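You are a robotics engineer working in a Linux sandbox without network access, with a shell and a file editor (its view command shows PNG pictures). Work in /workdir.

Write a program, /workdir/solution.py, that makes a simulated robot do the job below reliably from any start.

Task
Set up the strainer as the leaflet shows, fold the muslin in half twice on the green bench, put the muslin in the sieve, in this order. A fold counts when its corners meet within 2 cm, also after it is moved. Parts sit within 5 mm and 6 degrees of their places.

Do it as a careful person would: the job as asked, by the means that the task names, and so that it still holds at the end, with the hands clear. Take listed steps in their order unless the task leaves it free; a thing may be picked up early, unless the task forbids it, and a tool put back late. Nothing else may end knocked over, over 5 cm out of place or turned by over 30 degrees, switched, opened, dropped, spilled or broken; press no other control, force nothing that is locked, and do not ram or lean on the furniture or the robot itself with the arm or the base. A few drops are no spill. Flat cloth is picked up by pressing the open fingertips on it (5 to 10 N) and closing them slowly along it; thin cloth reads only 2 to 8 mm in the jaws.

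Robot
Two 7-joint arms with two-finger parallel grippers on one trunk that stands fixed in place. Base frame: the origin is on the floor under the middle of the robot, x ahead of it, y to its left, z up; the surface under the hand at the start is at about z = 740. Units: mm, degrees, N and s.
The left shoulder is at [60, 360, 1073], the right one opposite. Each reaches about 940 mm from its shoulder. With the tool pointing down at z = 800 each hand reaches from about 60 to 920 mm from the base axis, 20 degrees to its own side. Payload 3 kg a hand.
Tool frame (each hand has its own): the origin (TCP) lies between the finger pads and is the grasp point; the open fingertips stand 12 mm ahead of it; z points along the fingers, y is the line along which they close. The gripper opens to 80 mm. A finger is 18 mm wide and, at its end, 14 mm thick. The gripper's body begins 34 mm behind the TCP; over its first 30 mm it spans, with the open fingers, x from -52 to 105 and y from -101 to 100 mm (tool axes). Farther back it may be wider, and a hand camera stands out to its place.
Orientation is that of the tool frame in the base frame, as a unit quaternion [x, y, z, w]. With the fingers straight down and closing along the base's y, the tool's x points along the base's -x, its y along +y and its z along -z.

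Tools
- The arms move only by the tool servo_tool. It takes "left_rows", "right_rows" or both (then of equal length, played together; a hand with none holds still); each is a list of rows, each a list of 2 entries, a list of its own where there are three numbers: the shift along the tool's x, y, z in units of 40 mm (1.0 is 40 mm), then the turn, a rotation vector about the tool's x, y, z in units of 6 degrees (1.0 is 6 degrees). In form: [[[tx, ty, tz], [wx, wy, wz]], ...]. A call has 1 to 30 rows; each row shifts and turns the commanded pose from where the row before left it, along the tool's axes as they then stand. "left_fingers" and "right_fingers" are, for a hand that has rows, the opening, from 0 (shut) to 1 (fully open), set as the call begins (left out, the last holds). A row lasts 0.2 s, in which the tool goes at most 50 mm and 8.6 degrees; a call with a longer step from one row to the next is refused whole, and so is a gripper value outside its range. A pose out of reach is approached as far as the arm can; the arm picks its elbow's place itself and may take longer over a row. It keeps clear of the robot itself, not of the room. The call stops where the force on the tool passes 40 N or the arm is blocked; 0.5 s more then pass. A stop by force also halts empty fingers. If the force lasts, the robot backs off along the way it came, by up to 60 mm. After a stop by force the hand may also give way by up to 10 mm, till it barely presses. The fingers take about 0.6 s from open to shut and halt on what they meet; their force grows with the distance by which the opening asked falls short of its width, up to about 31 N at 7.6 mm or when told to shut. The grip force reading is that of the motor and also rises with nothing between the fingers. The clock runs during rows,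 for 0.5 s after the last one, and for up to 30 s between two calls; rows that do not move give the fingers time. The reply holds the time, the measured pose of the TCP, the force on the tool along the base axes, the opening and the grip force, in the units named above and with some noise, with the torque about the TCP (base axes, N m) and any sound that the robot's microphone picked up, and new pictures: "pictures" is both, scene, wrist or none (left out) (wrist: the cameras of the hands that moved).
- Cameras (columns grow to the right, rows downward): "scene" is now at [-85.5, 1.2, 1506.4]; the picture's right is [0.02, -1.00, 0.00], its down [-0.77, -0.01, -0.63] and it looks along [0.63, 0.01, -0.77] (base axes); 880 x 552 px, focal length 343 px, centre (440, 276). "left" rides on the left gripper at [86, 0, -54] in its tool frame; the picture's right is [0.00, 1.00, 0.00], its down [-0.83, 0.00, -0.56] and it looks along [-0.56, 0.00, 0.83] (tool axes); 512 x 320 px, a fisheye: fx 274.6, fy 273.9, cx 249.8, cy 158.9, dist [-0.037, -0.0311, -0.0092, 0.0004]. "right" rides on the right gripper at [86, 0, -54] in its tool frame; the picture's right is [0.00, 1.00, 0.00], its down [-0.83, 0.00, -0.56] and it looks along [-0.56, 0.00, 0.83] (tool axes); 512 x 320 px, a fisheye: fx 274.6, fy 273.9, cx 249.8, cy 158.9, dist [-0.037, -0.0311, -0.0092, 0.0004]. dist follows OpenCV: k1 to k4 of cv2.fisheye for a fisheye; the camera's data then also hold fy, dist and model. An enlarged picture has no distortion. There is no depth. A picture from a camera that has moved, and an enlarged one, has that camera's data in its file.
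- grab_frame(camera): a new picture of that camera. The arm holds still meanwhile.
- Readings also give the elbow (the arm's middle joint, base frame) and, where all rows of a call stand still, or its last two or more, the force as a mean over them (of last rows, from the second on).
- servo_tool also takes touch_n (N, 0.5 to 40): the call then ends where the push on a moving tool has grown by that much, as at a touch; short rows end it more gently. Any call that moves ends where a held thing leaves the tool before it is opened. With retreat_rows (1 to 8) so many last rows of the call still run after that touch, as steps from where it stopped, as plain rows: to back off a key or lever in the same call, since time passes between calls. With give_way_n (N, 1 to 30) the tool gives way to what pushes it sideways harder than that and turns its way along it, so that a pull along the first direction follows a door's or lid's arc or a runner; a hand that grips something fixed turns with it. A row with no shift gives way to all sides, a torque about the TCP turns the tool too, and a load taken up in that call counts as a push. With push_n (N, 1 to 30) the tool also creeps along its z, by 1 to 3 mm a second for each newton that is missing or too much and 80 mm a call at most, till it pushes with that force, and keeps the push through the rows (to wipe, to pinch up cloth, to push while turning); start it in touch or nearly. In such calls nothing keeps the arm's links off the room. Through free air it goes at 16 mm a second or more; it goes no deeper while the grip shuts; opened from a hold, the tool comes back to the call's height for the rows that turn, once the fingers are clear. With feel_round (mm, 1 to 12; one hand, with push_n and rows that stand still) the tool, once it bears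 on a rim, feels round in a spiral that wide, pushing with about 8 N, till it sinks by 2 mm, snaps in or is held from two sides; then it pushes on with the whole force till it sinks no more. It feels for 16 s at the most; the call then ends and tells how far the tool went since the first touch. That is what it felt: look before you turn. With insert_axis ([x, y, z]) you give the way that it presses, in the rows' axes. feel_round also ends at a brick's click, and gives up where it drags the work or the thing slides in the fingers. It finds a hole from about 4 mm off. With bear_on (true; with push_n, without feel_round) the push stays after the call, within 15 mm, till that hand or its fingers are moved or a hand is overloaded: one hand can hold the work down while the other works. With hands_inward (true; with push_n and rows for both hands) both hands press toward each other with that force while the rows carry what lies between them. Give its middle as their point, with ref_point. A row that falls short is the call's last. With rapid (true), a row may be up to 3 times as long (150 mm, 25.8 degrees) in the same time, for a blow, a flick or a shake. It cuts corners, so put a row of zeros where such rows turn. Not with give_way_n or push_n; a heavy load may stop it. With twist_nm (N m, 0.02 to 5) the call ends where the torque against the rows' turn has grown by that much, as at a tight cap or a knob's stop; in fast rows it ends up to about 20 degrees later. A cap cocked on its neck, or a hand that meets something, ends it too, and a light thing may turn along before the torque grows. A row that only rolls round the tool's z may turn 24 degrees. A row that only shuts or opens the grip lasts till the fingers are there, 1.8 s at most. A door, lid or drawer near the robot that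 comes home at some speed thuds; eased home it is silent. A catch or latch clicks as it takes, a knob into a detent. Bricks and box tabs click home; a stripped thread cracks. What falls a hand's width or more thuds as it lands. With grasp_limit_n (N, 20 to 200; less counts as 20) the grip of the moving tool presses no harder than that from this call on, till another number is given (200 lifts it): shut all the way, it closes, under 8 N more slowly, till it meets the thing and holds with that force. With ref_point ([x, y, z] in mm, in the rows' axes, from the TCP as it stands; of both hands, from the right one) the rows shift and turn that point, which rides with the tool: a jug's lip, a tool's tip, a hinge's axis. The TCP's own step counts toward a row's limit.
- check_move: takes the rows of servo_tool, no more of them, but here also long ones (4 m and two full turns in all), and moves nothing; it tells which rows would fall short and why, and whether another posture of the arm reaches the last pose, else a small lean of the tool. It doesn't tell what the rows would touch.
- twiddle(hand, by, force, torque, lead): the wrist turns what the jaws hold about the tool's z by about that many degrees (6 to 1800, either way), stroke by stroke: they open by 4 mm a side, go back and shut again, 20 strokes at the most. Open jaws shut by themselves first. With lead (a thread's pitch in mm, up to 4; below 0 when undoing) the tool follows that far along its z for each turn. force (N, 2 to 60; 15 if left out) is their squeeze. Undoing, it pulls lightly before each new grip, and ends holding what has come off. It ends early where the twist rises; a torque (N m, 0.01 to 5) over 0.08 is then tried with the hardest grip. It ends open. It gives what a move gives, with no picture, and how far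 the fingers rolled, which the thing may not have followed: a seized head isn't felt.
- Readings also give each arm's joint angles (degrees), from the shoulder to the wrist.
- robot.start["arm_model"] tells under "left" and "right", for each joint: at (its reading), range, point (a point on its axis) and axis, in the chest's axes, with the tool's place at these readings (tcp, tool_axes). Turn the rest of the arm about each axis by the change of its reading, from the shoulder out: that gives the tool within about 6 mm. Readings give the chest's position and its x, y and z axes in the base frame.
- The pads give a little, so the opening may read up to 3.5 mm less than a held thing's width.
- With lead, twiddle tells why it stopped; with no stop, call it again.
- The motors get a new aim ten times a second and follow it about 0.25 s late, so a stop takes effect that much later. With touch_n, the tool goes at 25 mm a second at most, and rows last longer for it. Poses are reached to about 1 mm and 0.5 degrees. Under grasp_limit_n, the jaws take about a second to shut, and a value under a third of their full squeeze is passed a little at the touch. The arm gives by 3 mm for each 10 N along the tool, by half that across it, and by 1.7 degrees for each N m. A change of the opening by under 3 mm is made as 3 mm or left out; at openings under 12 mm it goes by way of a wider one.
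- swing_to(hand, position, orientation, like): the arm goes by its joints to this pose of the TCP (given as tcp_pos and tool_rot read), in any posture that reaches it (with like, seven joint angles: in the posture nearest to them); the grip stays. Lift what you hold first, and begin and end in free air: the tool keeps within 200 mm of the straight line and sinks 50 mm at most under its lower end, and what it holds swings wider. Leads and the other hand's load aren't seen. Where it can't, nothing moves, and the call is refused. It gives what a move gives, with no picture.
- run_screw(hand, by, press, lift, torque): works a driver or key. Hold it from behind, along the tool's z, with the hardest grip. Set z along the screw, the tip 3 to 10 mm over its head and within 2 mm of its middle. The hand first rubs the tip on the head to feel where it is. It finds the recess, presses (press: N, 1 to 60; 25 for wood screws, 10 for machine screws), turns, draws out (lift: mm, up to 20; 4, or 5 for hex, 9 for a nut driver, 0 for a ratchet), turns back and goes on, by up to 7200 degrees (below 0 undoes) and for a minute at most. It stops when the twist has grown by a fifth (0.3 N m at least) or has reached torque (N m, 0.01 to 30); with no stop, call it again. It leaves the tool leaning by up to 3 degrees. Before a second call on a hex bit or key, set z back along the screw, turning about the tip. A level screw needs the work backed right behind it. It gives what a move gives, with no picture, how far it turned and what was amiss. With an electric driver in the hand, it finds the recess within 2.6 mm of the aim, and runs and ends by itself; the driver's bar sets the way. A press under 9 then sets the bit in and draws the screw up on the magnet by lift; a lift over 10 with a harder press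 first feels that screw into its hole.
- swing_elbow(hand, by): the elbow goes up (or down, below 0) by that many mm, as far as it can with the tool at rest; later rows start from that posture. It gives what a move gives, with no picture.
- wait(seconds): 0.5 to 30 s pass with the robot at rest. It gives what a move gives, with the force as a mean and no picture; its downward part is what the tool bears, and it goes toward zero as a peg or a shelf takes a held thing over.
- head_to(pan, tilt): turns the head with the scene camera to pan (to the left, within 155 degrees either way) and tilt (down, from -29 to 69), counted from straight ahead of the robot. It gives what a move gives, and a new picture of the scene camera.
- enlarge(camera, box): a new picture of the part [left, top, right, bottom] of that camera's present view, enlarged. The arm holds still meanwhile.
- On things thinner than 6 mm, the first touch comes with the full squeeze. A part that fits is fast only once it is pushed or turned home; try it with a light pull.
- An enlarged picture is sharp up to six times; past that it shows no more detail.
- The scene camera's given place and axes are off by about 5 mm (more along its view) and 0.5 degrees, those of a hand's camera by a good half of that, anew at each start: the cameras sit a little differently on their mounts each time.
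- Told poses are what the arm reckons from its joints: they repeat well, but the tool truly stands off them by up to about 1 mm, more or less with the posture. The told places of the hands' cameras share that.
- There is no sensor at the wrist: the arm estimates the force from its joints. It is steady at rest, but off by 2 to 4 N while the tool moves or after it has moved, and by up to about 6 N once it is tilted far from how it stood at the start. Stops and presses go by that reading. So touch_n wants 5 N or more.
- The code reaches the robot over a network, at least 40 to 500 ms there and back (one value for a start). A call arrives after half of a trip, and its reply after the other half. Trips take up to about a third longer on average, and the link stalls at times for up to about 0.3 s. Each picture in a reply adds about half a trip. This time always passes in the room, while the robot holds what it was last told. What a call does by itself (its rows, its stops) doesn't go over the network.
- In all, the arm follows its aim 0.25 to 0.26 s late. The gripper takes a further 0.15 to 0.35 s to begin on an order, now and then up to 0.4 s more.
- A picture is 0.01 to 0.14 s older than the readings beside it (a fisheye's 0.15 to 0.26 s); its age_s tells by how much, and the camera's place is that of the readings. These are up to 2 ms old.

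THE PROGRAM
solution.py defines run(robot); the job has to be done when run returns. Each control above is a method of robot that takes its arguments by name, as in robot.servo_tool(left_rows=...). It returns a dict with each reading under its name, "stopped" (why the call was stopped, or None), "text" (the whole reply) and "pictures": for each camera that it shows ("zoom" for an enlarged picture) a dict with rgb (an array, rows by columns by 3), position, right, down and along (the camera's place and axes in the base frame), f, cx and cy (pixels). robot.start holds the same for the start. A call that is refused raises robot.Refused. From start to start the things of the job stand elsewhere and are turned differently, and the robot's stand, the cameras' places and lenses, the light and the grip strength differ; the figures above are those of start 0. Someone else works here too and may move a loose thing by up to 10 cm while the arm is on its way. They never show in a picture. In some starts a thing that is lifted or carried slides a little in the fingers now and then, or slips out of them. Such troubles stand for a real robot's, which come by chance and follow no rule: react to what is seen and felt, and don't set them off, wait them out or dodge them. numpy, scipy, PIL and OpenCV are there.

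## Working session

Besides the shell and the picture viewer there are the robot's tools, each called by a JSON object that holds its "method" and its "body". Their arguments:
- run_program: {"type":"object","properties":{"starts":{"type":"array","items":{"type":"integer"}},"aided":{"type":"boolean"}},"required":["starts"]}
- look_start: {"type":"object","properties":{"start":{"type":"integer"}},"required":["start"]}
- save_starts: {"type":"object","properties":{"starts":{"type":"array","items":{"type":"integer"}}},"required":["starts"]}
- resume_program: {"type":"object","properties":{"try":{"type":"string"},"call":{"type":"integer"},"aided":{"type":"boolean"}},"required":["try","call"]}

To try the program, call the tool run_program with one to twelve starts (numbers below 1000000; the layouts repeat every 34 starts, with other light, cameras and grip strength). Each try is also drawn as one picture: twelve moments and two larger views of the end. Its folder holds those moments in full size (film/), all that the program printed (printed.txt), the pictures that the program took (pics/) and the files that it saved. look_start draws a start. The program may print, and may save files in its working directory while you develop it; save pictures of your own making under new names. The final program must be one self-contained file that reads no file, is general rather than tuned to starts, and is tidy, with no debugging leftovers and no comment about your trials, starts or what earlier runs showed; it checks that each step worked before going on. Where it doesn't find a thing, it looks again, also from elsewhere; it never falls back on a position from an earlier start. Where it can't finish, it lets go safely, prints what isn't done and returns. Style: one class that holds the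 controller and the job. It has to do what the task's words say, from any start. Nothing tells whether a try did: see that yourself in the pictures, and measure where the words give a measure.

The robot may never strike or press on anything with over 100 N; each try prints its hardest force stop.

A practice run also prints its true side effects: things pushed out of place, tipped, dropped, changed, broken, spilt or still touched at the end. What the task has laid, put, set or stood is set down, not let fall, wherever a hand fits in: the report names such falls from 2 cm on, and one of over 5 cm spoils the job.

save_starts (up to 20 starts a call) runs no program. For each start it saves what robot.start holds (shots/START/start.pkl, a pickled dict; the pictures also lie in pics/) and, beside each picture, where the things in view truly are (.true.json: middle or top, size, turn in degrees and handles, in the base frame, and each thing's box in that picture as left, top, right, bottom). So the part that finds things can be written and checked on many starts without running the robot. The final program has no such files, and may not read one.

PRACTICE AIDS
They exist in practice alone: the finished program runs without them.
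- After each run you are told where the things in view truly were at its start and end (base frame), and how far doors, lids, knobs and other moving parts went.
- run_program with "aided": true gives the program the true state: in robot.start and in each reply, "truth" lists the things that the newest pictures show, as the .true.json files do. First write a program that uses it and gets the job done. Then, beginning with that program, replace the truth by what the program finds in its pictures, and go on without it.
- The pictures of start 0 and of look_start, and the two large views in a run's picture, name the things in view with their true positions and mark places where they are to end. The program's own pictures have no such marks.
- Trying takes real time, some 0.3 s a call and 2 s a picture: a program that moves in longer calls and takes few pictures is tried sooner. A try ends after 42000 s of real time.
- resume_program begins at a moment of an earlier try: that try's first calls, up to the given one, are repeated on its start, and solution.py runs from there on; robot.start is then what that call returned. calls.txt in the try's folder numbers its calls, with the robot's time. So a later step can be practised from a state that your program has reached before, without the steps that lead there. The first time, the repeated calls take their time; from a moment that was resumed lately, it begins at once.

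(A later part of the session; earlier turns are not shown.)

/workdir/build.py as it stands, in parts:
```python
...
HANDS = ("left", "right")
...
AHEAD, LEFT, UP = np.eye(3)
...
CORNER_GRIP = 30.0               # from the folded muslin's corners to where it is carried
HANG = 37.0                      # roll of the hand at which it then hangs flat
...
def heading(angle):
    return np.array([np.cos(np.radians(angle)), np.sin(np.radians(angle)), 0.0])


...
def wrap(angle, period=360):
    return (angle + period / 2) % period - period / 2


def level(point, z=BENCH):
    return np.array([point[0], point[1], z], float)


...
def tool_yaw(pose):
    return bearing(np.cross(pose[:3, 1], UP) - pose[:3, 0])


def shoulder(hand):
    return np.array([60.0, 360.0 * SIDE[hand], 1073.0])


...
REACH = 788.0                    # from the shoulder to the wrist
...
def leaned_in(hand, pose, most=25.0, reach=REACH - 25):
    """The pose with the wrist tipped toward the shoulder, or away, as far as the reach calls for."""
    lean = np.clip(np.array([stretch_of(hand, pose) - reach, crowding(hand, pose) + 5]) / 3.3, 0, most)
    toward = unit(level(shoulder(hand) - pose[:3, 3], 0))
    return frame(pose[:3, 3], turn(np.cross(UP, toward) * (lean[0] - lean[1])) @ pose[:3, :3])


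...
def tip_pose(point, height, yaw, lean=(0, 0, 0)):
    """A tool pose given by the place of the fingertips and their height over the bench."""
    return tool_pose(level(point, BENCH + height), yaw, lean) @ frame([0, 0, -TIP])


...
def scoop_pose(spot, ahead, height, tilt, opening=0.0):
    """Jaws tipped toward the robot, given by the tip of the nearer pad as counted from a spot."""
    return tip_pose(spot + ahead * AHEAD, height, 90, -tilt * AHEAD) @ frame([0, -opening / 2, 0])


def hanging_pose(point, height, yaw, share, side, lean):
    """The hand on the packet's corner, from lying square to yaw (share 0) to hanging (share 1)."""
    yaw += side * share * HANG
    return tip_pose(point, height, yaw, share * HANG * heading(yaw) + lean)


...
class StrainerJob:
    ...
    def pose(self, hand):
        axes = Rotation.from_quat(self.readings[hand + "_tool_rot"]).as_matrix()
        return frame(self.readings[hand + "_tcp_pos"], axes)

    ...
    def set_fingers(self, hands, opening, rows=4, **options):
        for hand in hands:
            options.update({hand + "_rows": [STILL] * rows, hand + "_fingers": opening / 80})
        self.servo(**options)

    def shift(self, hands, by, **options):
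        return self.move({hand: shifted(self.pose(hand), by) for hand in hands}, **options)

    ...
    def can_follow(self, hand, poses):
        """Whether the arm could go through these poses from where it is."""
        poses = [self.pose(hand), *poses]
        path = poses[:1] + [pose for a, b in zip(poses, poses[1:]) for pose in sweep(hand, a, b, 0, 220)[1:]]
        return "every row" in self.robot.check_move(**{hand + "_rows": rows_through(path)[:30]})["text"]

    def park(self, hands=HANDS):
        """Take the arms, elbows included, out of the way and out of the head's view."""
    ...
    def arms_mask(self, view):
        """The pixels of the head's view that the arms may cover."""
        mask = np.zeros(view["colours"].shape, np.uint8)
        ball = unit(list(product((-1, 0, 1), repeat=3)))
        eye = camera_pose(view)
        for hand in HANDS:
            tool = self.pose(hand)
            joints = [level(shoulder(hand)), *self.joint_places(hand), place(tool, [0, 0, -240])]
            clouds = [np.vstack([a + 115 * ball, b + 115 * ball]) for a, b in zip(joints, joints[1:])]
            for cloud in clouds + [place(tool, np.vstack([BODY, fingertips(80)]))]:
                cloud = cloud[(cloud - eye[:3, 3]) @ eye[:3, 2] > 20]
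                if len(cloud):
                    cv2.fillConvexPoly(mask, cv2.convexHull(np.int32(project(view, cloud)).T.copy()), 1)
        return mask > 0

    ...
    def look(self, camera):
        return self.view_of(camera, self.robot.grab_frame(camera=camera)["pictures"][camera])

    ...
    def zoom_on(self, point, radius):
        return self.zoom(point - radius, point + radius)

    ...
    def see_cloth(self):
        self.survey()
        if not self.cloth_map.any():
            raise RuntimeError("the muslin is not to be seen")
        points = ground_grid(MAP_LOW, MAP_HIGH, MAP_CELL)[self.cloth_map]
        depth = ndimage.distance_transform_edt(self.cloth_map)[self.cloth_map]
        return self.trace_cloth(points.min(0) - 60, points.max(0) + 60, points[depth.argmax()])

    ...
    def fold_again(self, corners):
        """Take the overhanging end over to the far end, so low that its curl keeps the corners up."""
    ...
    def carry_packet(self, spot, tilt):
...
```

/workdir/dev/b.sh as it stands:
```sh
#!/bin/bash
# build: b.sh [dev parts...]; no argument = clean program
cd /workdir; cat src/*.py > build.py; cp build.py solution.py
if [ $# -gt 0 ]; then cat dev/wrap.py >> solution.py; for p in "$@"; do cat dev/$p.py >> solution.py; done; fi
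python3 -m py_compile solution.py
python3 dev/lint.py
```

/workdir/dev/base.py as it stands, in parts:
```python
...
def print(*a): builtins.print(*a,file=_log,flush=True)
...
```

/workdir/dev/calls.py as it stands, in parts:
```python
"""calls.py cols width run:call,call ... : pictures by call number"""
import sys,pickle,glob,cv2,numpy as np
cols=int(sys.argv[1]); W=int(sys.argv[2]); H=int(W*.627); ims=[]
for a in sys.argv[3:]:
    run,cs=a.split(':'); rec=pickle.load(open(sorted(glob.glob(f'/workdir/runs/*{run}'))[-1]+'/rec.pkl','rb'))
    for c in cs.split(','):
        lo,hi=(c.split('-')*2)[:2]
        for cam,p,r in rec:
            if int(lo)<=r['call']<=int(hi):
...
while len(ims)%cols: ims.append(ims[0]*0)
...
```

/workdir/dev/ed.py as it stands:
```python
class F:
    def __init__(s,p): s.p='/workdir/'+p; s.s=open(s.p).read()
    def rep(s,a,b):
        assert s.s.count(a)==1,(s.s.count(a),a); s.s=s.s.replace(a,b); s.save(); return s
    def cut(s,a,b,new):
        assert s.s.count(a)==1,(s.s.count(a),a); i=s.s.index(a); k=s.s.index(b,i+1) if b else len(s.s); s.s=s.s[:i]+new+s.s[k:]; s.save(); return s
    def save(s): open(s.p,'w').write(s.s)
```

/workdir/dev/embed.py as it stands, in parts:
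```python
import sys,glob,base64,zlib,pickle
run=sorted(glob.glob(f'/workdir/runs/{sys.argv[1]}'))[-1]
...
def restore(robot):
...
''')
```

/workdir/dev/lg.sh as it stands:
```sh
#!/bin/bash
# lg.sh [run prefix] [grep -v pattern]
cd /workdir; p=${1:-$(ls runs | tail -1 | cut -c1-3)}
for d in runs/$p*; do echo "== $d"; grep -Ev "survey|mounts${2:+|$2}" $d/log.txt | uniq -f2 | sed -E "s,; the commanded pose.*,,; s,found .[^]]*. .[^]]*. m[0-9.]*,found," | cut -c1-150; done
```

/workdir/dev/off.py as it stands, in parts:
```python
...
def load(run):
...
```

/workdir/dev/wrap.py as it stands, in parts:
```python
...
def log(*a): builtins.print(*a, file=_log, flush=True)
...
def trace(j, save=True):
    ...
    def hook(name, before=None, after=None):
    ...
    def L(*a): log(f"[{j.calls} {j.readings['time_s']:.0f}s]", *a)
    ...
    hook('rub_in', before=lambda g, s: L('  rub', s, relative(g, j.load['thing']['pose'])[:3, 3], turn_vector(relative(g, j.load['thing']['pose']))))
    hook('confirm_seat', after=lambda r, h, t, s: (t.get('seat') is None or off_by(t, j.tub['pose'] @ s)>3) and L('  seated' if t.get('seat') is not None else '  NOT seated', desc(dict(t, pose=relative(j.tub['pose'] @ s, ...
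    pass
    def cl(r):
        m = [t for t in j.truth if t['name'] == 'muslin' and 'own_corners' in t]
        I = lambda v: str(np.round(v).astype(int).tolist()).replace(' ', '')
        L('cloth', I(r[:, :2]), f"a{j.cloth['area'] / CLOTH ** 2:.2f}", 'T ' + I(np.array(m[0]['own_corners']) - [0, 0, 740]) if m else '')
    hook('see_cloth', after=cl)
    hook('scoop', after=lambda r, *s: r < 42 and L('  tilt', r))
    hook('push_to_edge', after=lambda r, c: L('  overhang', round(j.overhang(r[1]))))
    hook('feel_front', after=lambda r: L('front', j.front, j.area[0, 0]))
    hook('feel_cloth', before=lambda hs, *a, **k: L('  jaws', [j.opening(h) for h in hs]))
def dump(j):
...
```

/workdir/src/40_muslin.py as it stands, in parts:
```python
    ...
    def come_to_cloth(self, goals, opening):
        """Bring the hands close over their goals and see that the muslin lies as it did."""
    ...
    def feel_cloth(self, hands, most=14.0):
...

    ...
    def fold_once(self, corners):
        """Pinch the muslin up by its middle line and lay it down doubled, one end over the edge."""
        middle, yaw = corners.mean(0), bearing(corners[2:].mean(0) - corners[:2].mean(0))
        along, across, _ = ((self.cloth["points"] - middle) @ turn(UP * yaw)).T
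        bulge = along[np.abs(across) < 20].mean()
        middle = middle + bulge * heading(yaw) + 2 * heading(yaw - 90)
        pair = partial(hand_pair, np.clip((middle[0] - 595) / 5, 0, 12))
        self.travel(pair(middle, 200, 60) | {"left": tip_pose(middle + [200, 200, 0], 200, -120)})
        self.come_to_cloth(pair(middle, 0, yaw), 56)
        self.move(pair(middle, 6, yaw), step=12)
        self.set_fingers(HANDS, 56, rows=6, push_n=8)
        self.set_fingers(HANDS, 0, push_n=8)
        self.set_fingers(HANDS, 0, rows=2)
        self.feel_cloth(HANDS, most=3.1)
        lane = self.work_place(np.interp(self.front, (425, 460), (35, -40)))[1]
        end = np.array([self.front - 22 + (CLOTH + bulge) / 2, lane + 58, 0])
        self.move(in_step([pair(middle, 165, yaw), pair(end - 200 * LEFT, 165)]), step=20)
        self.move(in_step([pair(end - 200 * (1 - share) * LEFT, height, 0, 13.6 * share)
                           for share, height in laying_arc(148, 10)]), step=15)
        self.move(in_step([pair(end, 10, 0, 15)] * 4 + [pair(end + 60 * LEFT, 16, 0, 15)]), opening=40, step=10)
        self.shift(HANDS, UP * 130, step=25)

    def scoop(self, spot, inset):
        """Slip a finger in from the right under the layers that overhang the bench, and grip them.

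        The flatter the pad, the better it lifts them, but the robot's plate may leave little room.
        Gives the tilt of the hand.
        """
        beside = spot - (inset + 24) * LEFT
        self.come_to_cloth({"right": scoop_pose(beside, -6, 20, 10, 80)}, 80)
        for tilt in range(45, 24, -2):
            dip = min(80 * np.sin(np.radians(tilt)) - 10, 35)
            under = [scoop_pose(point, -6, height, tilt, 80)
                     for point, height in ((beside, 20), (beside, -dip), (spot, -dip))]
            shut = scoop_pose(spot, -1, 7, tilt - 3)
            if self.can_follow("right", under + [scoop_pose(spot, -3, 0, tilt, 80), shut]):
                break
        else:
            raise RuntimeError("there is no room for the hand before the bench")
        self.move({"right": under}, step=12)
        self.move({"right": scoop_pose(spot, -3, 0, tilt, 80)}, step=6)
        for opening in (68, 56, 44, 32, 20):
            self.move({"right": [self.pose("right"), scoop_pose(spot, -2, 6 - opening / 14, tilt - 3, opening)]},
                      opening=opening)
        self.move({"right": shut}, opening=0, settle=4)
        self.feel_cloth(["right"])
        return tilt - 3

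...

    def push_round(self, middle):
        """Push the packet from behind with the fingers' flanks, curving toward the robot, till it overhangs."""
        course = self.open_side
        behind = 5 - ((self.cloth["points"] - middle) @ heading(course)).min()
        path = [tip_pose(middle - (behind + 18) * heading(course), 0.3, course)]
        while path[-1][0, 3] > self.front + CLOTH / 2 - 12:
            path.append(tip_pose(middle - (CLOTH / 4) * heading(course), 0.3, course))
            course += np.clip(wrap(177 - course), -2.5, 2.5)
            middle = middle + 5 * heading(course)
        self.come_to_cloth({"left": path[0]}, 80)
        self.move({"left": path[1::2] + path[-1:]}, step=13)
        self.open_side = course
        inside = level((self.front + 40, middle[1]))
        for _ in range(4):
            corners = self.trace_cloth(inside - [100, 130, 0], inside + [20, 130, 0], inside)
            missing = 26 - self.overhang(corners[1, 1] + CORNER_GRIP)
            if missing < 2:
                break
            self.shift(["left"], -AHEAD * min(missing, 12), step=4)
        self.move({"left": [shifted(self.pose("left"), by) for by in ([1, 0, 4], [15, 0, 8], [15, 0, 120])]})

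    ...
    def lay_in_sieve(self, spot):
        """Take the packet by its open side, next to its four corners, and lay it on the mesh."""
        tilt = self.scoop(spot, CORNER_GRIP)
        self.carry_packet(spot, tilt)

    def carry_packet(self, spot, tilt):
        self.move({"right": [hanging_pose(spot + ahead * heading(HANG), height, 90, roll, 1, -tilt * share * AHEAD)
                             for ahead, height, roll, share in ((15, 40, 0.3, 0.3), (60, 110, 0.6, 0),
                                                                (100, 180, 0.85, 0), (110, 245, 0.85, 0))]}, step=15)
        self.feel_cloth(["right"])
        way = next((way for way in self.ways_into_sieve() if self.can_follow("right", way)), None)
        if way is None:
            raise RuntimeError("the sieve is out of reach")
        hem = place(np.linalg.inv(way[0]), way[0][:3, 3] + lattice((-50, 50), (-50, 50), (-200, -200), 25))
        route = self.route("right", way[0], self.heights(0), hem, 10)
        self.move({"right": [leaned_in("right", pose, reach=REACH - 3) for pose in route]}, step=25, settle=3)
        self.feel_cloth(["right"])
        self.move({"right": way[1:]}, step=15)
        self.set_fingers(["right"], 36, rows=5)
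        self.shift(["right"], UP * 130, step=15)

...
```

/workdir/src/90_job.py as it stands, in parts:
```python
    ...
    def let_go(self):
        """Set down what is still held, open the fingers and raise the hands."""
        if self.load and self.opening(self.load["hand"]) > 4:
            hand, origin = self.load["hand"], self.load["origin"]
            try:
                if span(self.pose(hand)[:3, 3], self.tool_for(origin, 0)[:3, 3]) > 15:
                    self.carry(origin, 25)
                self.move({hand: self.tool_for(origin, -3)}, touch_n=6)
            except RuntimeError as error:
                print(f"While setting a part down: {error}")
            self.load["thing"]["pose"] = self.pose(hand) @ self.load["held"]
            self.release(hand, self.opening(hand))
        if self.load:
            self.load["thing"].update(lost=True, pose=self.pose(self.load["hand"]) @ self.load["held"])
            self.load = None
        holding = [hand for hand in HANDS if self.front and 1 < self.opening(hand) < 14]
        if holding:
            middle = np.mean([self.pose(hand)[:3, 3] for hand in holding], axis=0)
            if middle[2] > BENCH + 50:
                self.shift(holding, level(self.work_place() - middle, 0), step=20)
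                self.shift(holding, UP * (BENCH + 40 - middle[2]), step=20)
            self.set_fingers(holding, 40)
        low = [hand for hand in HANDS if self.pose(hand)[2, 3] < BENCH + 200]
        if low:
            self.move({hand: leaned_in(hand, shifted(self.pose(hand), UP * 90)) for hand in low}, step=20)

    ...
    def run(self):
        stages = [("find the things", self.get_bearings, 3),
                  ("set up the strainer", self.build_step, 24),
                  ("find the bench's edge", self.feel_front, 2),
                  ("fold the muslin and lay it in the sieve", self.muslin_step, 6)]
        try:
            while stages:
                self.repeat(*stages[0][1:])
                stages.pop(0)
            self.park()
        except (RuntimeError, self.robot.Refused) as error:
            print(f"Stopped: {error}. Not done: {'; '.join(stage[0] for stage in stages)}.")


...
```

```bash
cd /workdir && sed -i 's/cut -c1-170/sed -E "s,; the commanded pose.*,,; s,found .[^]]*. .[^]]*. m[0-9.]*,found," | cut -c1-150/' dev/lg.sh && dev/lg.sh "" " take |  rub 2.0|STOP| a0.[5-9]|front|END"; python3 dev/tops.py "" 3 6
```

```text
== runs/076_start176
[86 146s] PRINT Trying again: the sieve is not where it was seen
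[89 152s] hunt [568. 367. 740.]
[95 166s]   found [ 635.2 -352.8  813.9] [81.7 -0.   0. ] m0.95
[186 318s]   jaws [2.1, 2.1]
[195 345s] cloth [[304,134],[282,-21],[606,-28],[622,130]] a0.49 T [[284,-21,-8],[290,-24,0],[611,-28,2],[604,-25,1]]
[207 369s]   jaws [2.1]
[213 385s] cloth [[496,139],[468,-20],[620,-35],[641,122]] a0.25 T [[611,-33,4],[609,-31,3],[625,-33,2],[618,-30,1]]
[224 410s] cloth [[297,40],[282,-114],[441,-125],[459,32]] a0.26 T [[283,-102,-3],[287,-100,-3],[286,-117,-5],[289,-110,-5]]
[224 410s]   overhang 28
[236 433s]   jaws [4.2]
[237 433s] EXTRA right hand out of reach, approached as far as the arm can row 5 (row 5: the arm would meet the robot's body; short by 14.0 mm and 3.0
[237 436s] PRINT Trying again: an arm fell short of its goal
[239 437s] EXTRA right hand out of reach, approached as far as the arm can row 1 (row 1: the arm would meet the robot's body; short by 4.0 mm and 0.0 
[240 438s] EXTRA right hand out of reach, approached as far as the arm can row 1 (row 1: the arm would meet the robot's body; short by 28.0 mm and 0.0
[240 439s] PRINT Trying again: an arm fell short of its goal
[241 439s] EXTRA right hand out of reach, approached as far as the arm can row 1 (row 1: the arm would meet the robot's body; short by 18.0 mm and 0.0
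[242 440s] EXTRA right hand out of reach, approached as far as the arm can row 1 (row 1: the arm would meet the robot's body; short by 28.0 mm and 0.0
[242 441s] PRINT Trying again: an arm fell short of its goal
[243 441s] EXTRA right hand out of reach, approached as far as the arm can row 1 (row 1: the arm would meet the robot's body; short by 18.0 mm and 0.0
[244 442s] EXTRA right hand out of reach, approached as far as the arm can row 1 (row 1: the arm would meet the robot's body; short by 28.0 mm and 0.0
[244 443s] PRINT Trying again: an arm fell short of its goal
[245 443s] EXTRA right hand out of reach, approached as far as the arm can row 1 (row 1: the arm would meet the robot's body; short by 18.0 mm and 0.0
[245 444s] PRINT Stopped: it did not work in the tries allowed. Not done: fold the muslin and lay it in the sieve.
== runs/076_start177
[68 128s]   seated [ 1.8  1.4 -2.4] [-0.3 -0.1 -1. ] m0.95
[90 167s]   seated [ 1.8  0.7 -2.3] [-0.3 -0.1 -0.9] m0.96
[219 406s]   jaws [2.1, 2.2]
[228 436s] cloth [[357,110],[336,-43],[652,-46],[668,113]] a0.48 T [[338,-40,-7],[338,-43,-6],[655,-45,4],[656,-41,1]]
[240 461s]   jaws [2.1]
[247 483s] cloth [[544,118],[514,-38],[668,-46],[683,110]] a0.24 T [[665,-44,3],[672,-43,3],[670,-46,2],[668,-42,1]]
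[258 509s] cloth [[336,21],[332,-132],[492,-144],[510,3]] a0.26 T [[337,-129,-3],[339,-136,-2],[336,-135,-5],[340,-133,-5]]
[258 509s]   overhang 27
[270 533s]   jaws [4.2]
[271 538s]   jaws [3.1]
== runs/076_start178
[75 119s]   held [ 0.1 -0.  -0.3] [-0.3  3.3  0.1]
[78 124s]   held [0.2 0.1 0.6] [-0.4  3.6  0.2]
[83 132s]   NOT seated [-5.2  1.   3.8] [ 0.   0.6 -0.6] m0.77
[94 146s]   held [0.5 0.6 3.9] [0.8 0.2 0.3]
[103 156s]   held [0.5 0.3 4.7] [ 0.7 -1.2  0.2]
[127 195s]   held [ 3.7  0.5 -1.5] [-0.3  0.2  0.1]
[133 201s]   held [ 4.4  0.5 -1.9] [-0.1 -1.1  0.2]
[139 207s]   held [ 4.8  0.7 -2.1] [-0.  -1.   0.2]
[144 212s]   held [ 4.5  0.7 -2. ] [ 0.1 -1.9  0.2]
[149 216s]   held [ 4.3  0.5 -1.7] [-0.  -2.   0.2]
[159 231s]   NOT seated [ 3.4 -0.5  5.9] [ 0.1 -2.3 -0.1] m0.98
[174 246s]   held [ 4.4  0.2 -2. ] [ 0.6 -0.   0.4]
[179 251s]   held [ 4.5  0.  -1.9] [0.7 0.  0.4]
[225 332s]   jaws [2.2, 2.2]
[234 359s] cloth [[254,114],[234,-42],[554,-49],[570,113]] a0.49 T [[235,-43,-10],[238,-43,-2],[560,-48,2],[555,-44,1]]
[254 382s]   jaws [2.2]
[254 382s]   tilt 26
[261 403s] cloth [[418,116],[412,-40],[564,-44],[566,114]] a0.24 T [[563,-47,4],[561,-44,3],[559,-41,2],[554,-37,1]]
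[272 426s] cloth [[243,2],[231,-149],[396,-152],[400,0]] a0.25 T [[232,-154,0],[236,-151,-1],[240,-151,-1],[243,-145,-1]]
[272 426s]   overhang 25
[292 447s]   jaws [5.9]
[292 447s]   tilt 26
[293 452s]   jaws [3.1]
== runs/076_start182
[98 181s]   rub 2.6 [-1.1 -0.5  4.3] [-0.3 -2.2 -0.4]
[102 191s]   rub 3.4 [0.7 4.3 4.6] [-0.3 -2.2  1.8]
[106 200s]   rub 4.5 [ 0.7 -2.1 -0.5] [-0.4 -0.  -1.6]
[191 364s]   jaws [2.3, 2.1]
[200 392s] cloth [[352,113],[338,-40],[652,-46],[669,112]] a0.48 T [[334,-37,-10],[339,-42,-4],[654,-46,2],[652,-40,1]]
[212 417s]   jaws [2.1]
[219 440s] cloth [[552,122],[517,-35],[668,-46],[692,110]] a0.24 T [[668,-46,3],[672,-44,2],[667,-45,2],[665,-39,1]]
[230 466s] cloth [[352,44],[332,-110],[489,-130],[520,12]] a0.26 T [[333,-109,-2],[334,-114,-2],[334,-109,-3],[339,-107,-3]]
[230 466s]   overhang 26
[242 490s]   jaws [3.7]
[243 495s]   jaws [3.0]
== runs/076_start183
[189 301s]   jaws [2.1, 2.1]
[198 324s] cloth [[357,120],[336,-35],[654,-40],[668,120]] a0.48 T [[337,-34,-7],[339,-36,-5],[658,-40,2],[656,-37,1]]
[210 346s]   jaws [2.1]
[217 367s] cloth [[534,129],[508,-28],[655,-39],[673,117]] a0.24 T [[658,-39,3],[659,-38,2],[658,-39,2],[656,-36,1]]
[228 389s] cloth [[339,33],[330,-118],[490,-132],[510,15]] a0.25 T [[334,-120,-5],[336,-123,-4],[336,-122,-6],[338,-120,-6]]
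[228 389s]   overhang 29
[240 410s]   jaws [4.4]
[241 414s]   jaws [3.2]
== runs/076_start191
[183 345s] EXTRA left hand out of reach, approached as far as the arm can row 1 (row 1: the arm is stretched; short by 24.0 mm and 0.0 degrees)
[183 347s] PRINT Trying again: an arm fell short of its goal
[198 379s]   jaws [3.8, 2.2]
[198 379s] PRINT Trying again: the muslin is not in the jaws as it should be
[226 440s]   jaws [2.2, 3.0]
[234 462s] cloth [[453,37],[432,-116],[753,-119],[768,37]] a0.48 T [[436,-116,-9],[438,-118,-7],[755,-119,4],[755,-116,1]]
[246 487s]   jaws [2.2]
[253 504s] cloth [[634,46],[606,-112],[755,-119],[770,38]] a0.23 T [[758,-118,3],[760,-116,2],[757,-117,2],[756,-115,1]]
[265 536s] cloth [[438,-54],[426,-201],[586,-216],[609,-72]] a0.25 T [[433,-205,-8],[436,-208,-7],[436,-206,-9],[439,-205,-9]]
[265 536s]   overhang 29
[277 560s]   jaws [3.6]
[278 565s]   jaws [3.2]
```

View /workdir/view/a.png

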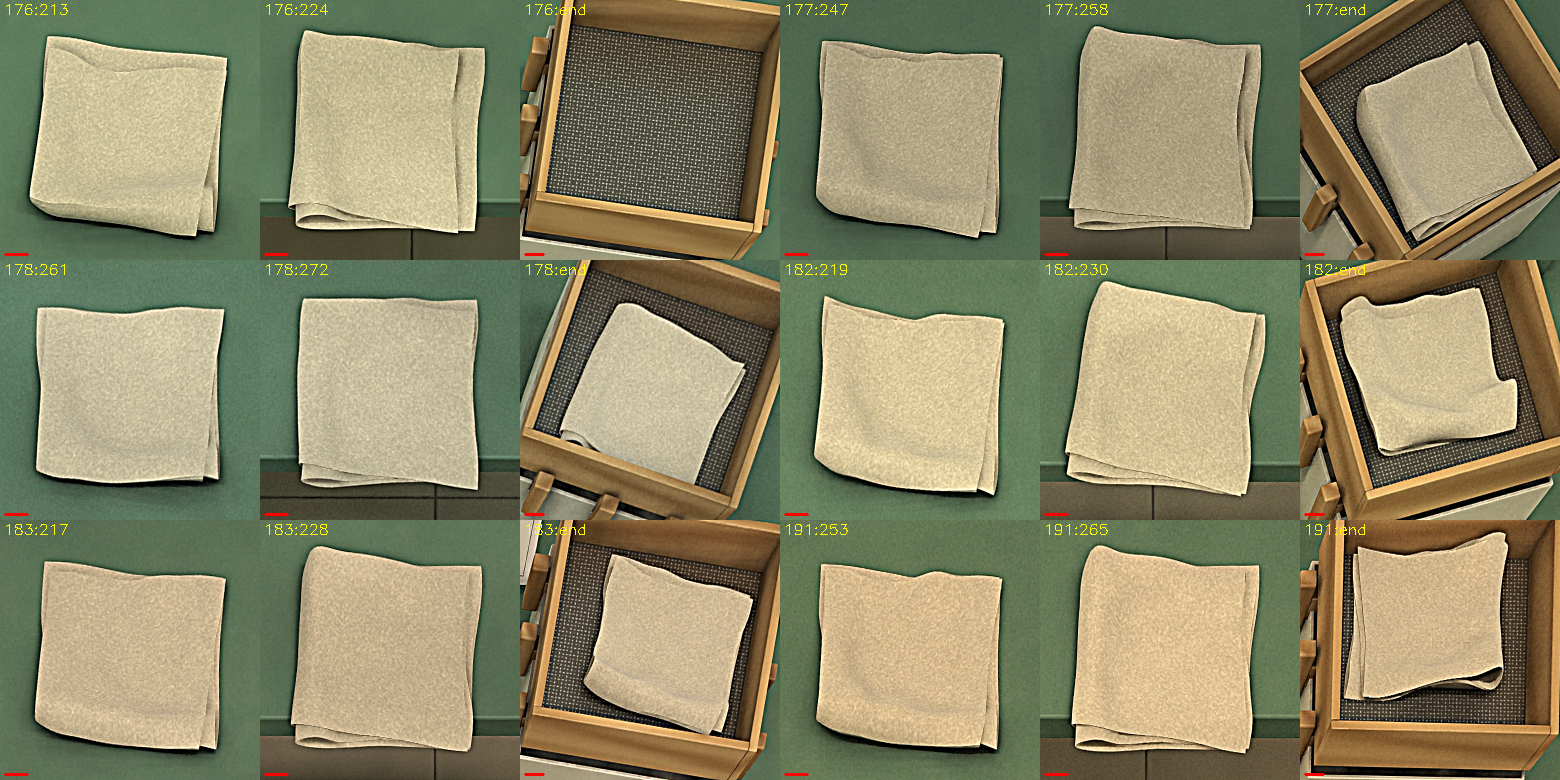

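```bash
cd /workdir && cat dev/pk.py; python3 dev/embed.py 076_start182 && cat > dev/r4.py <<'EOF'
def run(robot):
    j=restore(robot)
    mv=j.move
    def move(paths,**k):
        p=paths.get('right')
        if k.get('step')==15 and isinstance(p,list) and len(p)==8 and p[0][2,3]>950:
            for q in p[::2]+p[-1:]: log(q[:3,3], round(tool_yaw(q)), q[:3,2].round(2).tolist())
            for i in range(0,8):
                mv({'right':p[i:i+1]},**k)
                if i in (0,3,5,6,7): j.look('right')
        else: return mv(paths,**k)
    j.move=move
    try:
        j.look('right'); j.carry_packet(level((j.front,j.pose('right')[1,3])),42); j.look('right'); j.park(); j.zoom_on(j.sieve['pose'][:3,3],170)
    except Exception: log(*[l for l in traceback.format_exc().splitlines() if "^" not in l][-3:])
    finally: dump(j)
EOF
dev/b.sh st r4; python3 - <<'EOF'
import pickle
for run,lo in (('176',222),('178',270),('177',256)):
  rec=pickle.load(open(f'/workdir/runs/076_start{run}/rec.pkl','rb'))
  for c,p,r in rec:
    if lo<r['call'] and c!='scene' or r is rec[-1][2]: print(run,r['call'],c,r['right_tcp_pos'],r['right_joint angles'],r['right_elbow'])
EOF
```

```text
def peek(j,cam,p,r):
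    P=j.pose(cam)@frame([86,0,-54],np.transpose([[0,1,0],[-.829,0,-.559],[-.559,0,.829]]))
    u,v=project(dict(told=P,mount=np.zeros(6),dist=[-.037,-.031,-.009,0],f=274,cx=252,cy=159),np.array(p,float))
    j.robot.enlarge(camera=cam,box=np.clip([u-r,v-r*.627,u+r,v+r*.627],0,[512,320]*2).astype(int).tolist())
def watch(j):
    #j.travel({'left':tip_pose((j.front+20,190),70,-90,35*LEFT+8*AHEAD)},opening=80)
    on=[0]
    j.hook('scoop',before=lambda s:on.append(s))
    j.hook('come_to_cloth',after=lambda *a:on.__setitem__(0,len(on)>1))
    j.hook('move',after=lambda *a,**k:on[0] and peek(j,'right',on[-1]+[-5,-10,0],60))
    j.hook('feel_cloth',after=lambda *a:on.__setitem__(0,0))
176 227 right [341.5, -138.1, 803.6] [-75.0, -19.4, 133.2, 159.2, 70.2, 5.8, -99.8] [77.0, -190.9, 1352.0]
176 246 scene [319.4, -73.3, 802.4] [-23.9, -98.5, 105.0, 149.6, 94.9, 76.9, -94.3] [-191.0, -161.9, 1005.1]
178 275 right [291.4, -172.6, 803.9] [-47.8, -24.9, 115.2, 165.7, 91.7, 13.4, -111.0] [5.1, -188.1, 1345.0]
178 302 scene [299.7, -640.0, 1120.0] [-49.3, -34.0, -0.2, 144.1, 0.2, 69.9, -69.3] [-11.1, -277.9, 1380.9]
177 261 right [391.7, -155.0, 803.5] [-19.4, 17.1, 39.9, 153.4, -76.2, 14.4, 2.7] [222.1, -361.0, 1356.0]
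177 279 scene [300.1, -640.0, 1120.3] [-49.5, -33.9, 0.2, 143.9, -0.1, 70.1, -69.2] [-10.0, -278.0, 1381.0]
```

{"method": "resume_program", "body": {"try": "076_start182", "call": 242, "aided": true}}

```text
start 182: the program ran to its end; ended at 528 s after 24 calls; force stops 0; side effects: none; picture: runs/077_start182/film.png
truly, at the start (base frame, mm): straining tub middle [716.0, -398.0, 777.0], turned 105.0 degrees; wooden bearer middle [519.0, 478.0, 759.0], turned 86.0 degrees; wooden bearer middle [440.0, 101.0, 759.0], turned -93.0 degrees; wooden bearer middle [458.0, -279.0, 759.0], turned -89.0 degrees; sieve middle [716.0, 393.0, 758.0], turned -89.0 degrees; muslin middle [617.0, 53.0, 750.0], its own corners [[467.0, 148.0, 741.0], [524.0, -87.0, 741.0], [734.0, -44.0, 741.0], [709.0, 202.0, 741.0]], 57% lying open; green bench top [720.0, 50.0, 740.0], turned -90.0 degrees; sieve top [716.0, 393.0, 744.0], turned -89.0 degrees
truly, at the end (base frame, mm): straining tub middle [719.0, -397.0, 777.0], turned 106.0 degrees; wooden bearer middle [646.0, -417.0, 814.0], turned 106.0 degrees; wooden bearer middle [718.0, -398.0, 814.0], turned -74.0 degrees; wooden bearer middle [791.0, -378.0, 814.0], turned -74.0 degrees; sieve middle [720.0, -398.0, 841.0], turned -74.0 degrees; muslin middle [741.0, -395.0, 830.0], its own corners [[837.0, -447.0, 828.0], [836.0, -452.0, 828.0], [832.0, -447.0, 829.0], [819.0, -446.0, 831.0]], 28% lying open; green bench top [720.0, 50.0, 740.0], turned -90.0 degrees; sieve top [720.0, -398.0, 827.0], turned 106.0 degrees
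```

```bash
cd /workdir && dev/lg.sh; python3 dev/calls.py 4 380 077_start182:2-40; python3 - <<'EOF'
import cv2,numpy as np
a=cv2.imread('/workdir/view/a.png'); b=cv2.imread('/workdir/runs/076_start176/film.png')[600:,:640]
cv2.imwrite('/workdir/view/a.png',np.vstack([a,cv2.copyMakeBorder(b,0,0,0,a.shape[1]-640,0)]))
EOF
```

```text
== runs/077_start182
[3 496s]   jaws [3.0]
[ 538.7 -321.8 1047.5] 76 [-0.12, -0.48, -0.87]
[ 619.2 -354.1  968. ] 82 [-0.22, -0.34, -0.91]
[ 722.5 -394.4  910.1] 84 [-0.28, -0.28, -0.92]
[ 776.  -417.2  872.8] 93 [-0.15, -0.16, -0.98]
[ 790.9 -424.9  852.9] 102 [-0.14, -0.0, -0.99]
8
```

View /workdir/view/a.png

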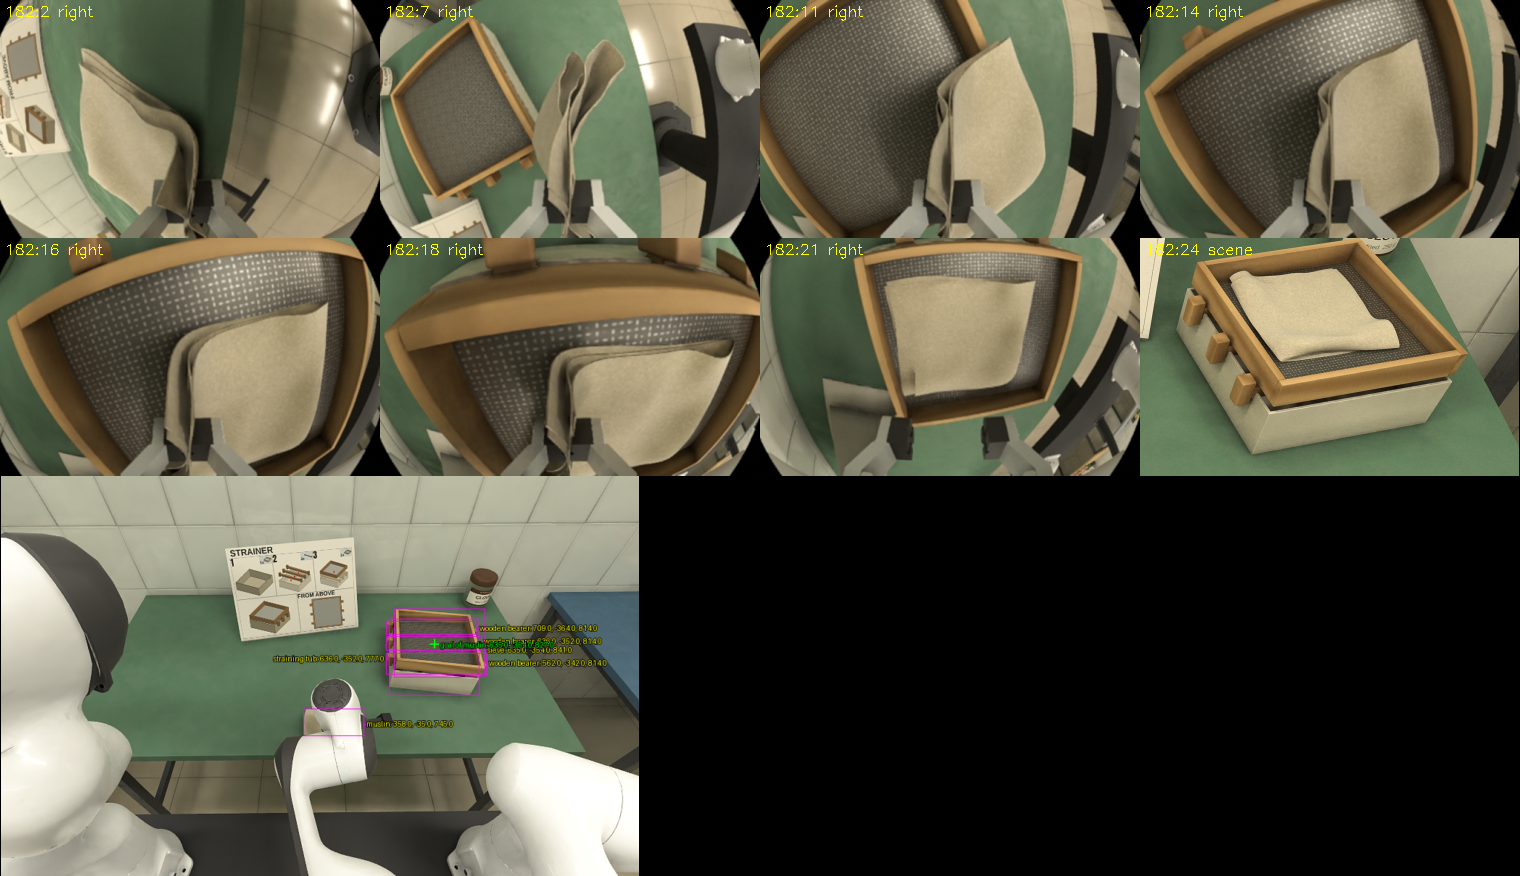

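```bash
cd /workdir && python3 dev/embed.py 076_start176 && cat > dev/r5.py <<'EOF'
def tc(j,tag):
    j.look('right'); m=[t for t in j.truth if t['name']=='muslin' and 'own_corners' in t]
    j.L(tag, j.pose('right')[:3,3].round().astype(int), np.round(j.readings['right_elbow']).astype(int), str((np.round(m[0]['own_corners'])-[0,0,740]).astype(int).tolist()).replace(' ','') if m else '')
def run(robot):
    j=restore(robot)
    mv=j.move; sf=j.set_fingers
    def move(paths,**k):
        p=paths.get('right')
        if k.get('step')==15 and isinstance(p,list):
            for i in range(0,len(p)):
                mv({'right':p[i:i+1]},**k); tc(j,f'flip{i}')
        else:
            r=mv(paths,**k)
            if k.get('step') in (6,12) or k.get('opening')==0: tc(j,'scoop')
            return r
    def setf(*a,**k): sf(*a,**k); tc(j,'open')
    try:
        c=j.see_cloth(); j.move=move; j.set_fingers=setf; j.fold_again(c); j.move=mv; j.see_cloth()
    except Exception: log(*[l for l in traceback.format_exc().splitlines() if "^" not in l][-3:])
    finally: dump(j)
EOF
dev/b.sh st r5
```

```text
(no output)
```

{"method": "resume_program", "body": {"try": "076_start176", "call": 195, "aided": true}}

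```text
start 176: the program ran to its end; ended at 402 s after 41 calls; force stops 0; side effects: none; picture: runs/078_start176/film.png
truly, at the start (base frame, mm): straining tub middle [636.0, -352.0, 777.0], turned 82.0 degrees; wooden bearer middle [385.0, 365.0, 759.0], turned 94.0 degrees; wooden bearer middle [385.0, -21.0, 759.0], turned -96.0 degrees; wooden bearer middle [432.0, -399.0, 759.0], turned 93.0 degrees; sieve middle [568.0, 367.0, 758.0], turned -92.0 degrees; muslin middle [550.0, 25.0, 740.0], its own corners [[362.0, 165.0, 741.0], [409.0, -151.0, 741.0], [729.0, -111.0, 741.0], [678.0, 208.0, 741.0]], 100% lying open; green bench top [670.0, 0.0, 740.0], turned -90.0 degrees; sieve top [568.0, 367.0, 744.0], turned -92.0 degrees
truly, at the end (base frame, mm): straining tub middle [636.0, -352.0, 777.0], turned 82.0 degrees; wooden bearer middle [709.0, -364.0, 814.0], turned 82.0 degrees; wooden bearer middle [562.0, -342.0, 814.0], turned -98.0 degrees; wooden bearer middle [636.0, -352.0, 814.0], turned 82.0 degrees; sieve middle [635.0, -354.0, 841.0], turned 172.0 degrees; muslin middle [544.0, 53.0, 745.0], its own corners [[607.0, -32.0, 744.0], [604.0, -30.0, 743.0], [618.0, -34.0, 742.0], [610.0, -30.0, 741.0]], 28% lying open; green bench top [670.0, 0.0, 740.0], turned -90.0 degrees; sieve top [635.0, -354.0, 827.0], turned 82.0 degrees
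```

```bash
cd /workdir && dev/lg.sh; python3 dev/calls.py 4 380 078_start176:18-38
```

```text
== runs/078_start176
[3 346s] cloth [[304,134],[282,-21],[606,-28],[621,130]] a0.49 T [[284,-21,-8],[290,-24,0],[611,-28,2],[604,-25,1]]
[9 360s] scoop [325  49 742] [-102  -89 1156] [[284,-21,-8],[290,-24,0],[611,-28,2],[604,-25,1]]
[11 362s] scoop [327  49 777] [-105 -100 1182] [[282,-21,4],[290,-24,4],[611,-28,2],[604,-25,1]]
[18 372s] scoop [301  49 757] [-109 -103 1183] [[283,-19,9],[290,-22,8],[610,-28,2],[604,-25,1]]
[18 372s]   jaws [2.1]
[20 373s] flip0 [314  49 770] [  21 -114 1284] [[292,-19,28],[297,-22,24],[610,-27,2],[603,-25,1]]
[22 375s] flip1 [335  48 793] [  95 -153 1324] [[316,-21,57],[321,-24,51],[610,-28,2],[603,-25,1]]
[24 377s] flip2 [368  47 811] [ 114 -154 1321] [[365,-24,76],[389,-19,50],[610,-28,2],[603,-25,1]]
[26 378s] flip3 [414  46 822] [ 133 -141 1304] [[413,-25,86],[443,21,29],[610,-28,2],[603,-25,1]]
[28 380s] flip4 [467  45 821] [ 160 -130 1283] [[469,-25,82],[499,15,31],[610,-28,2],[603,-25,1]]
[30 382s] flip5 [522  44 810] [ 195 -124 1253] [[523,-26,69],[552,14,19],[610,-28,2],[603,-25,1]]
[32 384s] flip6 [570  42 785] [ 224 -113 1210] [[571,-27,44],[590,-10,3],[610,-27,2],[603,-25,1]]
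[34 386s] flip7 [592  42 764] [ 243 -113 1183] [[605,-22,20],[598,-28,6],[611,-33,2],[605,-30,1]]
[36 388s] open [592  42 764] [ 242 -113 1183] [[607,-31,4],[604,-29,3],[618,-33,2],[611,-30,1]]
[41 401s] cloth [[492,140],[462,-18],[613,-35],[636,121]] a0.25 T [[607,-32,4],[604,-30,3],[618,-34,2],[610,-30,1]]
12
```

View /workdir/view/a.png

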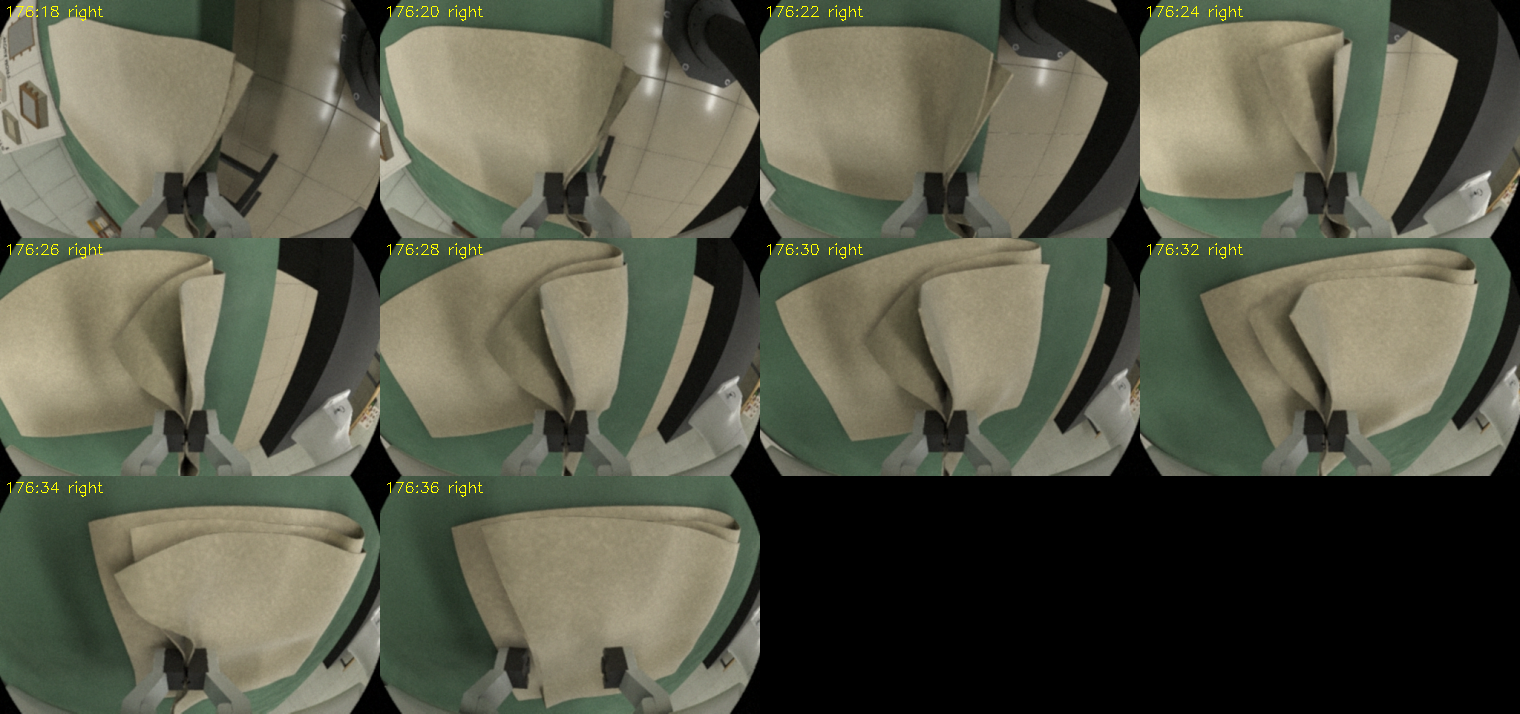

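```bash
cd /workdir && cat > /tmp/e.py <<'EOF'
exec(open('/workdir/dev/ed.py').read())
F('src/40_muslin.py').cut('    def scoop(','    def push_round','''    def scoop(self, spot, inset, onward):
        """Slip a finger in from the right under the layers that overhang the bench, and take them onward.

        The flatter the pad, the better it lifts them, but a near bench leaves the arm little room.
        """
        beside = spot - (inset + 24) * LEFT
        self.come_to_cloth({"right": scoop_pose(beside, -6, 20, 10, 80)}, 80)
        for tilt in np.arange(np.interp(self.front, (310, 370), (35, 45)), 24, -2):
            dip = min(80 * np.sin(np.radians(tilt)) - 10, 35)
            under = [scoop_pose(point, -6, height, tilt, 80)
                     for point, height in ((beside, 20), (beside, -dip), (spot, -dip))]
            raised, shut = scoop_pose(spot, -3, 0, tilt, 80), scoop_pose(spot, -1, 7, tilt - 3)
            if self.can_follow("right", [*under, raised, shut, *onward]):
                break
        else:
            raise RuntimeError("there is no room for the hand before the bench")
        self.move({"right": under}, step=12)
        self.move({"right": raised}, step=6)
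        for opening in (68, 56, 44, 32, 20):
            closing = scoop_pose(spot, -2, 6 - opening / 14, tilt - 3, opening)
            self.move({"right": [self.pose("right"), closing]}, opening=opening)
        self.move({"right": shut}, opening=0, settle=4)
        self.feel_cloth(["right"])
        self.move({"right": onward}, step=15)
        self.feel_cloth(["right"])

    def fold_again(self, corners):
        """Take the overhanging end over to the far end, so low that its curl keeps the corners up."""
        spot = level((self.front, corners[1, 1] + 70))
        skew = np.clip(0.2 * (corners[[1, 2], 0].sum() - corners[[0, 3], 0].sum()), -8, 8)
        way = corners[2] - (self.front - corners[1, 0] - 2) * AHEAD + 73 * heading(90 + skew) - spot
        flip = [tip_pose(spot + share * way, height, 90 + share * skew, (lean, -9 * share ** 0.5, 0))
                for share, height, lean in ((0.03, 20, -20), (0.09, 40, -5), (0.2, 60, 10), (0.36, 70, 15),
                                            (0.55, 70, 15), (0.75, 58, 15), (0.92, 36, 15), (1, 17, 15))]
        self.scoop(spot, 70, [leaned_in("right", pose, reach=REACH - 4) for pose in flip])
        self.set_fingers(["right"], 38, rows=5)
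        self.shift(["right"], UP * 130, step=25)
        self.open_side = -90.0

''').cut('''        tilt = self.scoop(spot, CORNER_GRIP)''','''        way = next(''','''        lift = [hanging_pose(spot + ahead * heading(HANG), height, 90, roll, 1, lean * AHEAD) for ahead, height, roll, lean
                in ((15, 40, 0.3, -10), (60, 110, 0.6, 0), (100, 180, 0.85, 0), (110, 245, 0.85, 0))]
        self.scoop(spot, CORNER_GRIP, lift)
''').rep('''{"left": tip_pose(middle + [200, 200, 0], 200, -120)})''','''{"left": leaned_in("left", tip_pose(middle + [200, 200, 0], 200, -120))})''')
F('src/90_job.py').rep('self.muslin_step, 6','self.muslin_step, 14').rep('''        holding = [hand''','''        for hand in HANDS:
            if self.readings[hand + "_elbow"][0] < 0 and self.readings[hand + "_elbow"][2] < shoulder(hand)[2] + 150:
                self.readings.update(self.robot.swing_elbow(hand=hand, by=250))
        holding = [hand''')
F('dev/wrap.py').rep("    hook('scoop', after=lambda r, *s: r < 42 and L('  tilt', r))\n","").rep("[j.opening(h) for h in hs])","[j.opening(h) for h in hs], *([np.round(j.readings['right_elbow'])] if j.readings['right_elbow'][0] < -50 else []))")
EOF
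python3 /tmp/e.py && dev/b.sh st r3
```

```text
(no output)
```

{"method": "resume_program", "body": {"try": "076_start176", "call": 177, "aided": true}}

```text
start 176: the program ran to its end; ended at 471 s after 74 calls; force stops 0; side effects: none; picture: runs/079_start176/film.png
truly, at the start (base frame, mm): straining tub middle [636.0, -352.0, 777.0], turned 82.0 degrees; wooden bearer middle [385.0, 365.0, 759.0], turned 94.0 degrees; wooden bearer middle [385.0, -21.0, 759.0], turned -96.0 degrees; wooden bearer middle [432.0, -399.0, 759.0], turned 93.0 degrees; sieve middle [568.0, 367.0, 758.0], turned -92.0 degrees; muslin middle [550.0, 25.0, 740.0], its own corners [[362.0, 165.0, 741.0], [409.0, -151.0, 741.0], [729.0, -111.0, 741.0], [678.0, 208.0, 741.0]], 100% lying open; green bench top [670.0, 0.0, 740.0], turned -90.0 degrees; sieve top [568.0, 367.0, 744.0], turned -92.0 degrees
truly, at the end (base frame, mm): straining tub middle [636.0, -352.0, 777.0], turned 82.0 degrees; wooden bearer middle [709.0, -364.0, 814.0], turned 82.0 degrees; wooden bearer middle [562.0, -342.0, 814.0], turned -98.0 degrees; wooden bearer middle [636.0, -352.0, 814.0], turned 82.0 degrees; sieve middle [635.0, -354.0, 841.0], turned 172.0 degrees; muslin middle [643.0, -375.0, 831.0], its own corners [[692.0, -462.0, 832.0], [696.0, -458.0, 830.0], [704.0, -461.0, 829.0], [703.0, -460.0, 828.0]], 28% lying open; green bench top [670.0, 0.0, 740.0], turned -90.0 degrees; sieve top [635.0, -354.0, 827.0], turned 82.0 degrees
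```

```bash
cd /workdir && dev/lg.sh; python3 dev/tops.py "" 4 4
```

```text
== runs/079_start176
[4 301s] cloth [[332,214],[330,-104],[646,-112],[647,206]] a0.97 T [[328,214,1],[332,-107,1],[653,-111,1],[650,211,1]]
[15 324s]   jaws [2.1, 2.1]
[24 351s] cloth [[303,134],[282,-22],[606,-29],[618,132]] a0.49 T [[284,-22,-9],[289,-23,-1],[610,-28,2],[604,-25,1]]
[36 375s]   jaws [2.1]
[43 396s] cloth [[483,138],[453,-18],[606,-32],[624,124]] a0.25 T [[605,-30,4],[605,-26,3],[610,-32,2],[604,-28,1]]
[54 420s] cloth [[290,38],[285,-116],[441,-126],[460,26]] a0.26 T [[283,-109,-2],[291,-112,0],[288,-119,-3],[291,-113,-3]]
[54 420s]   overhang 28
[66 444s]   jaws [4.9] [ -89. -106. 1215.]
[67 450s]   jaws [3.1] [ -63. -145. 1286.]
[69 454s]   jaws [3.1]
[74 470s] END
```

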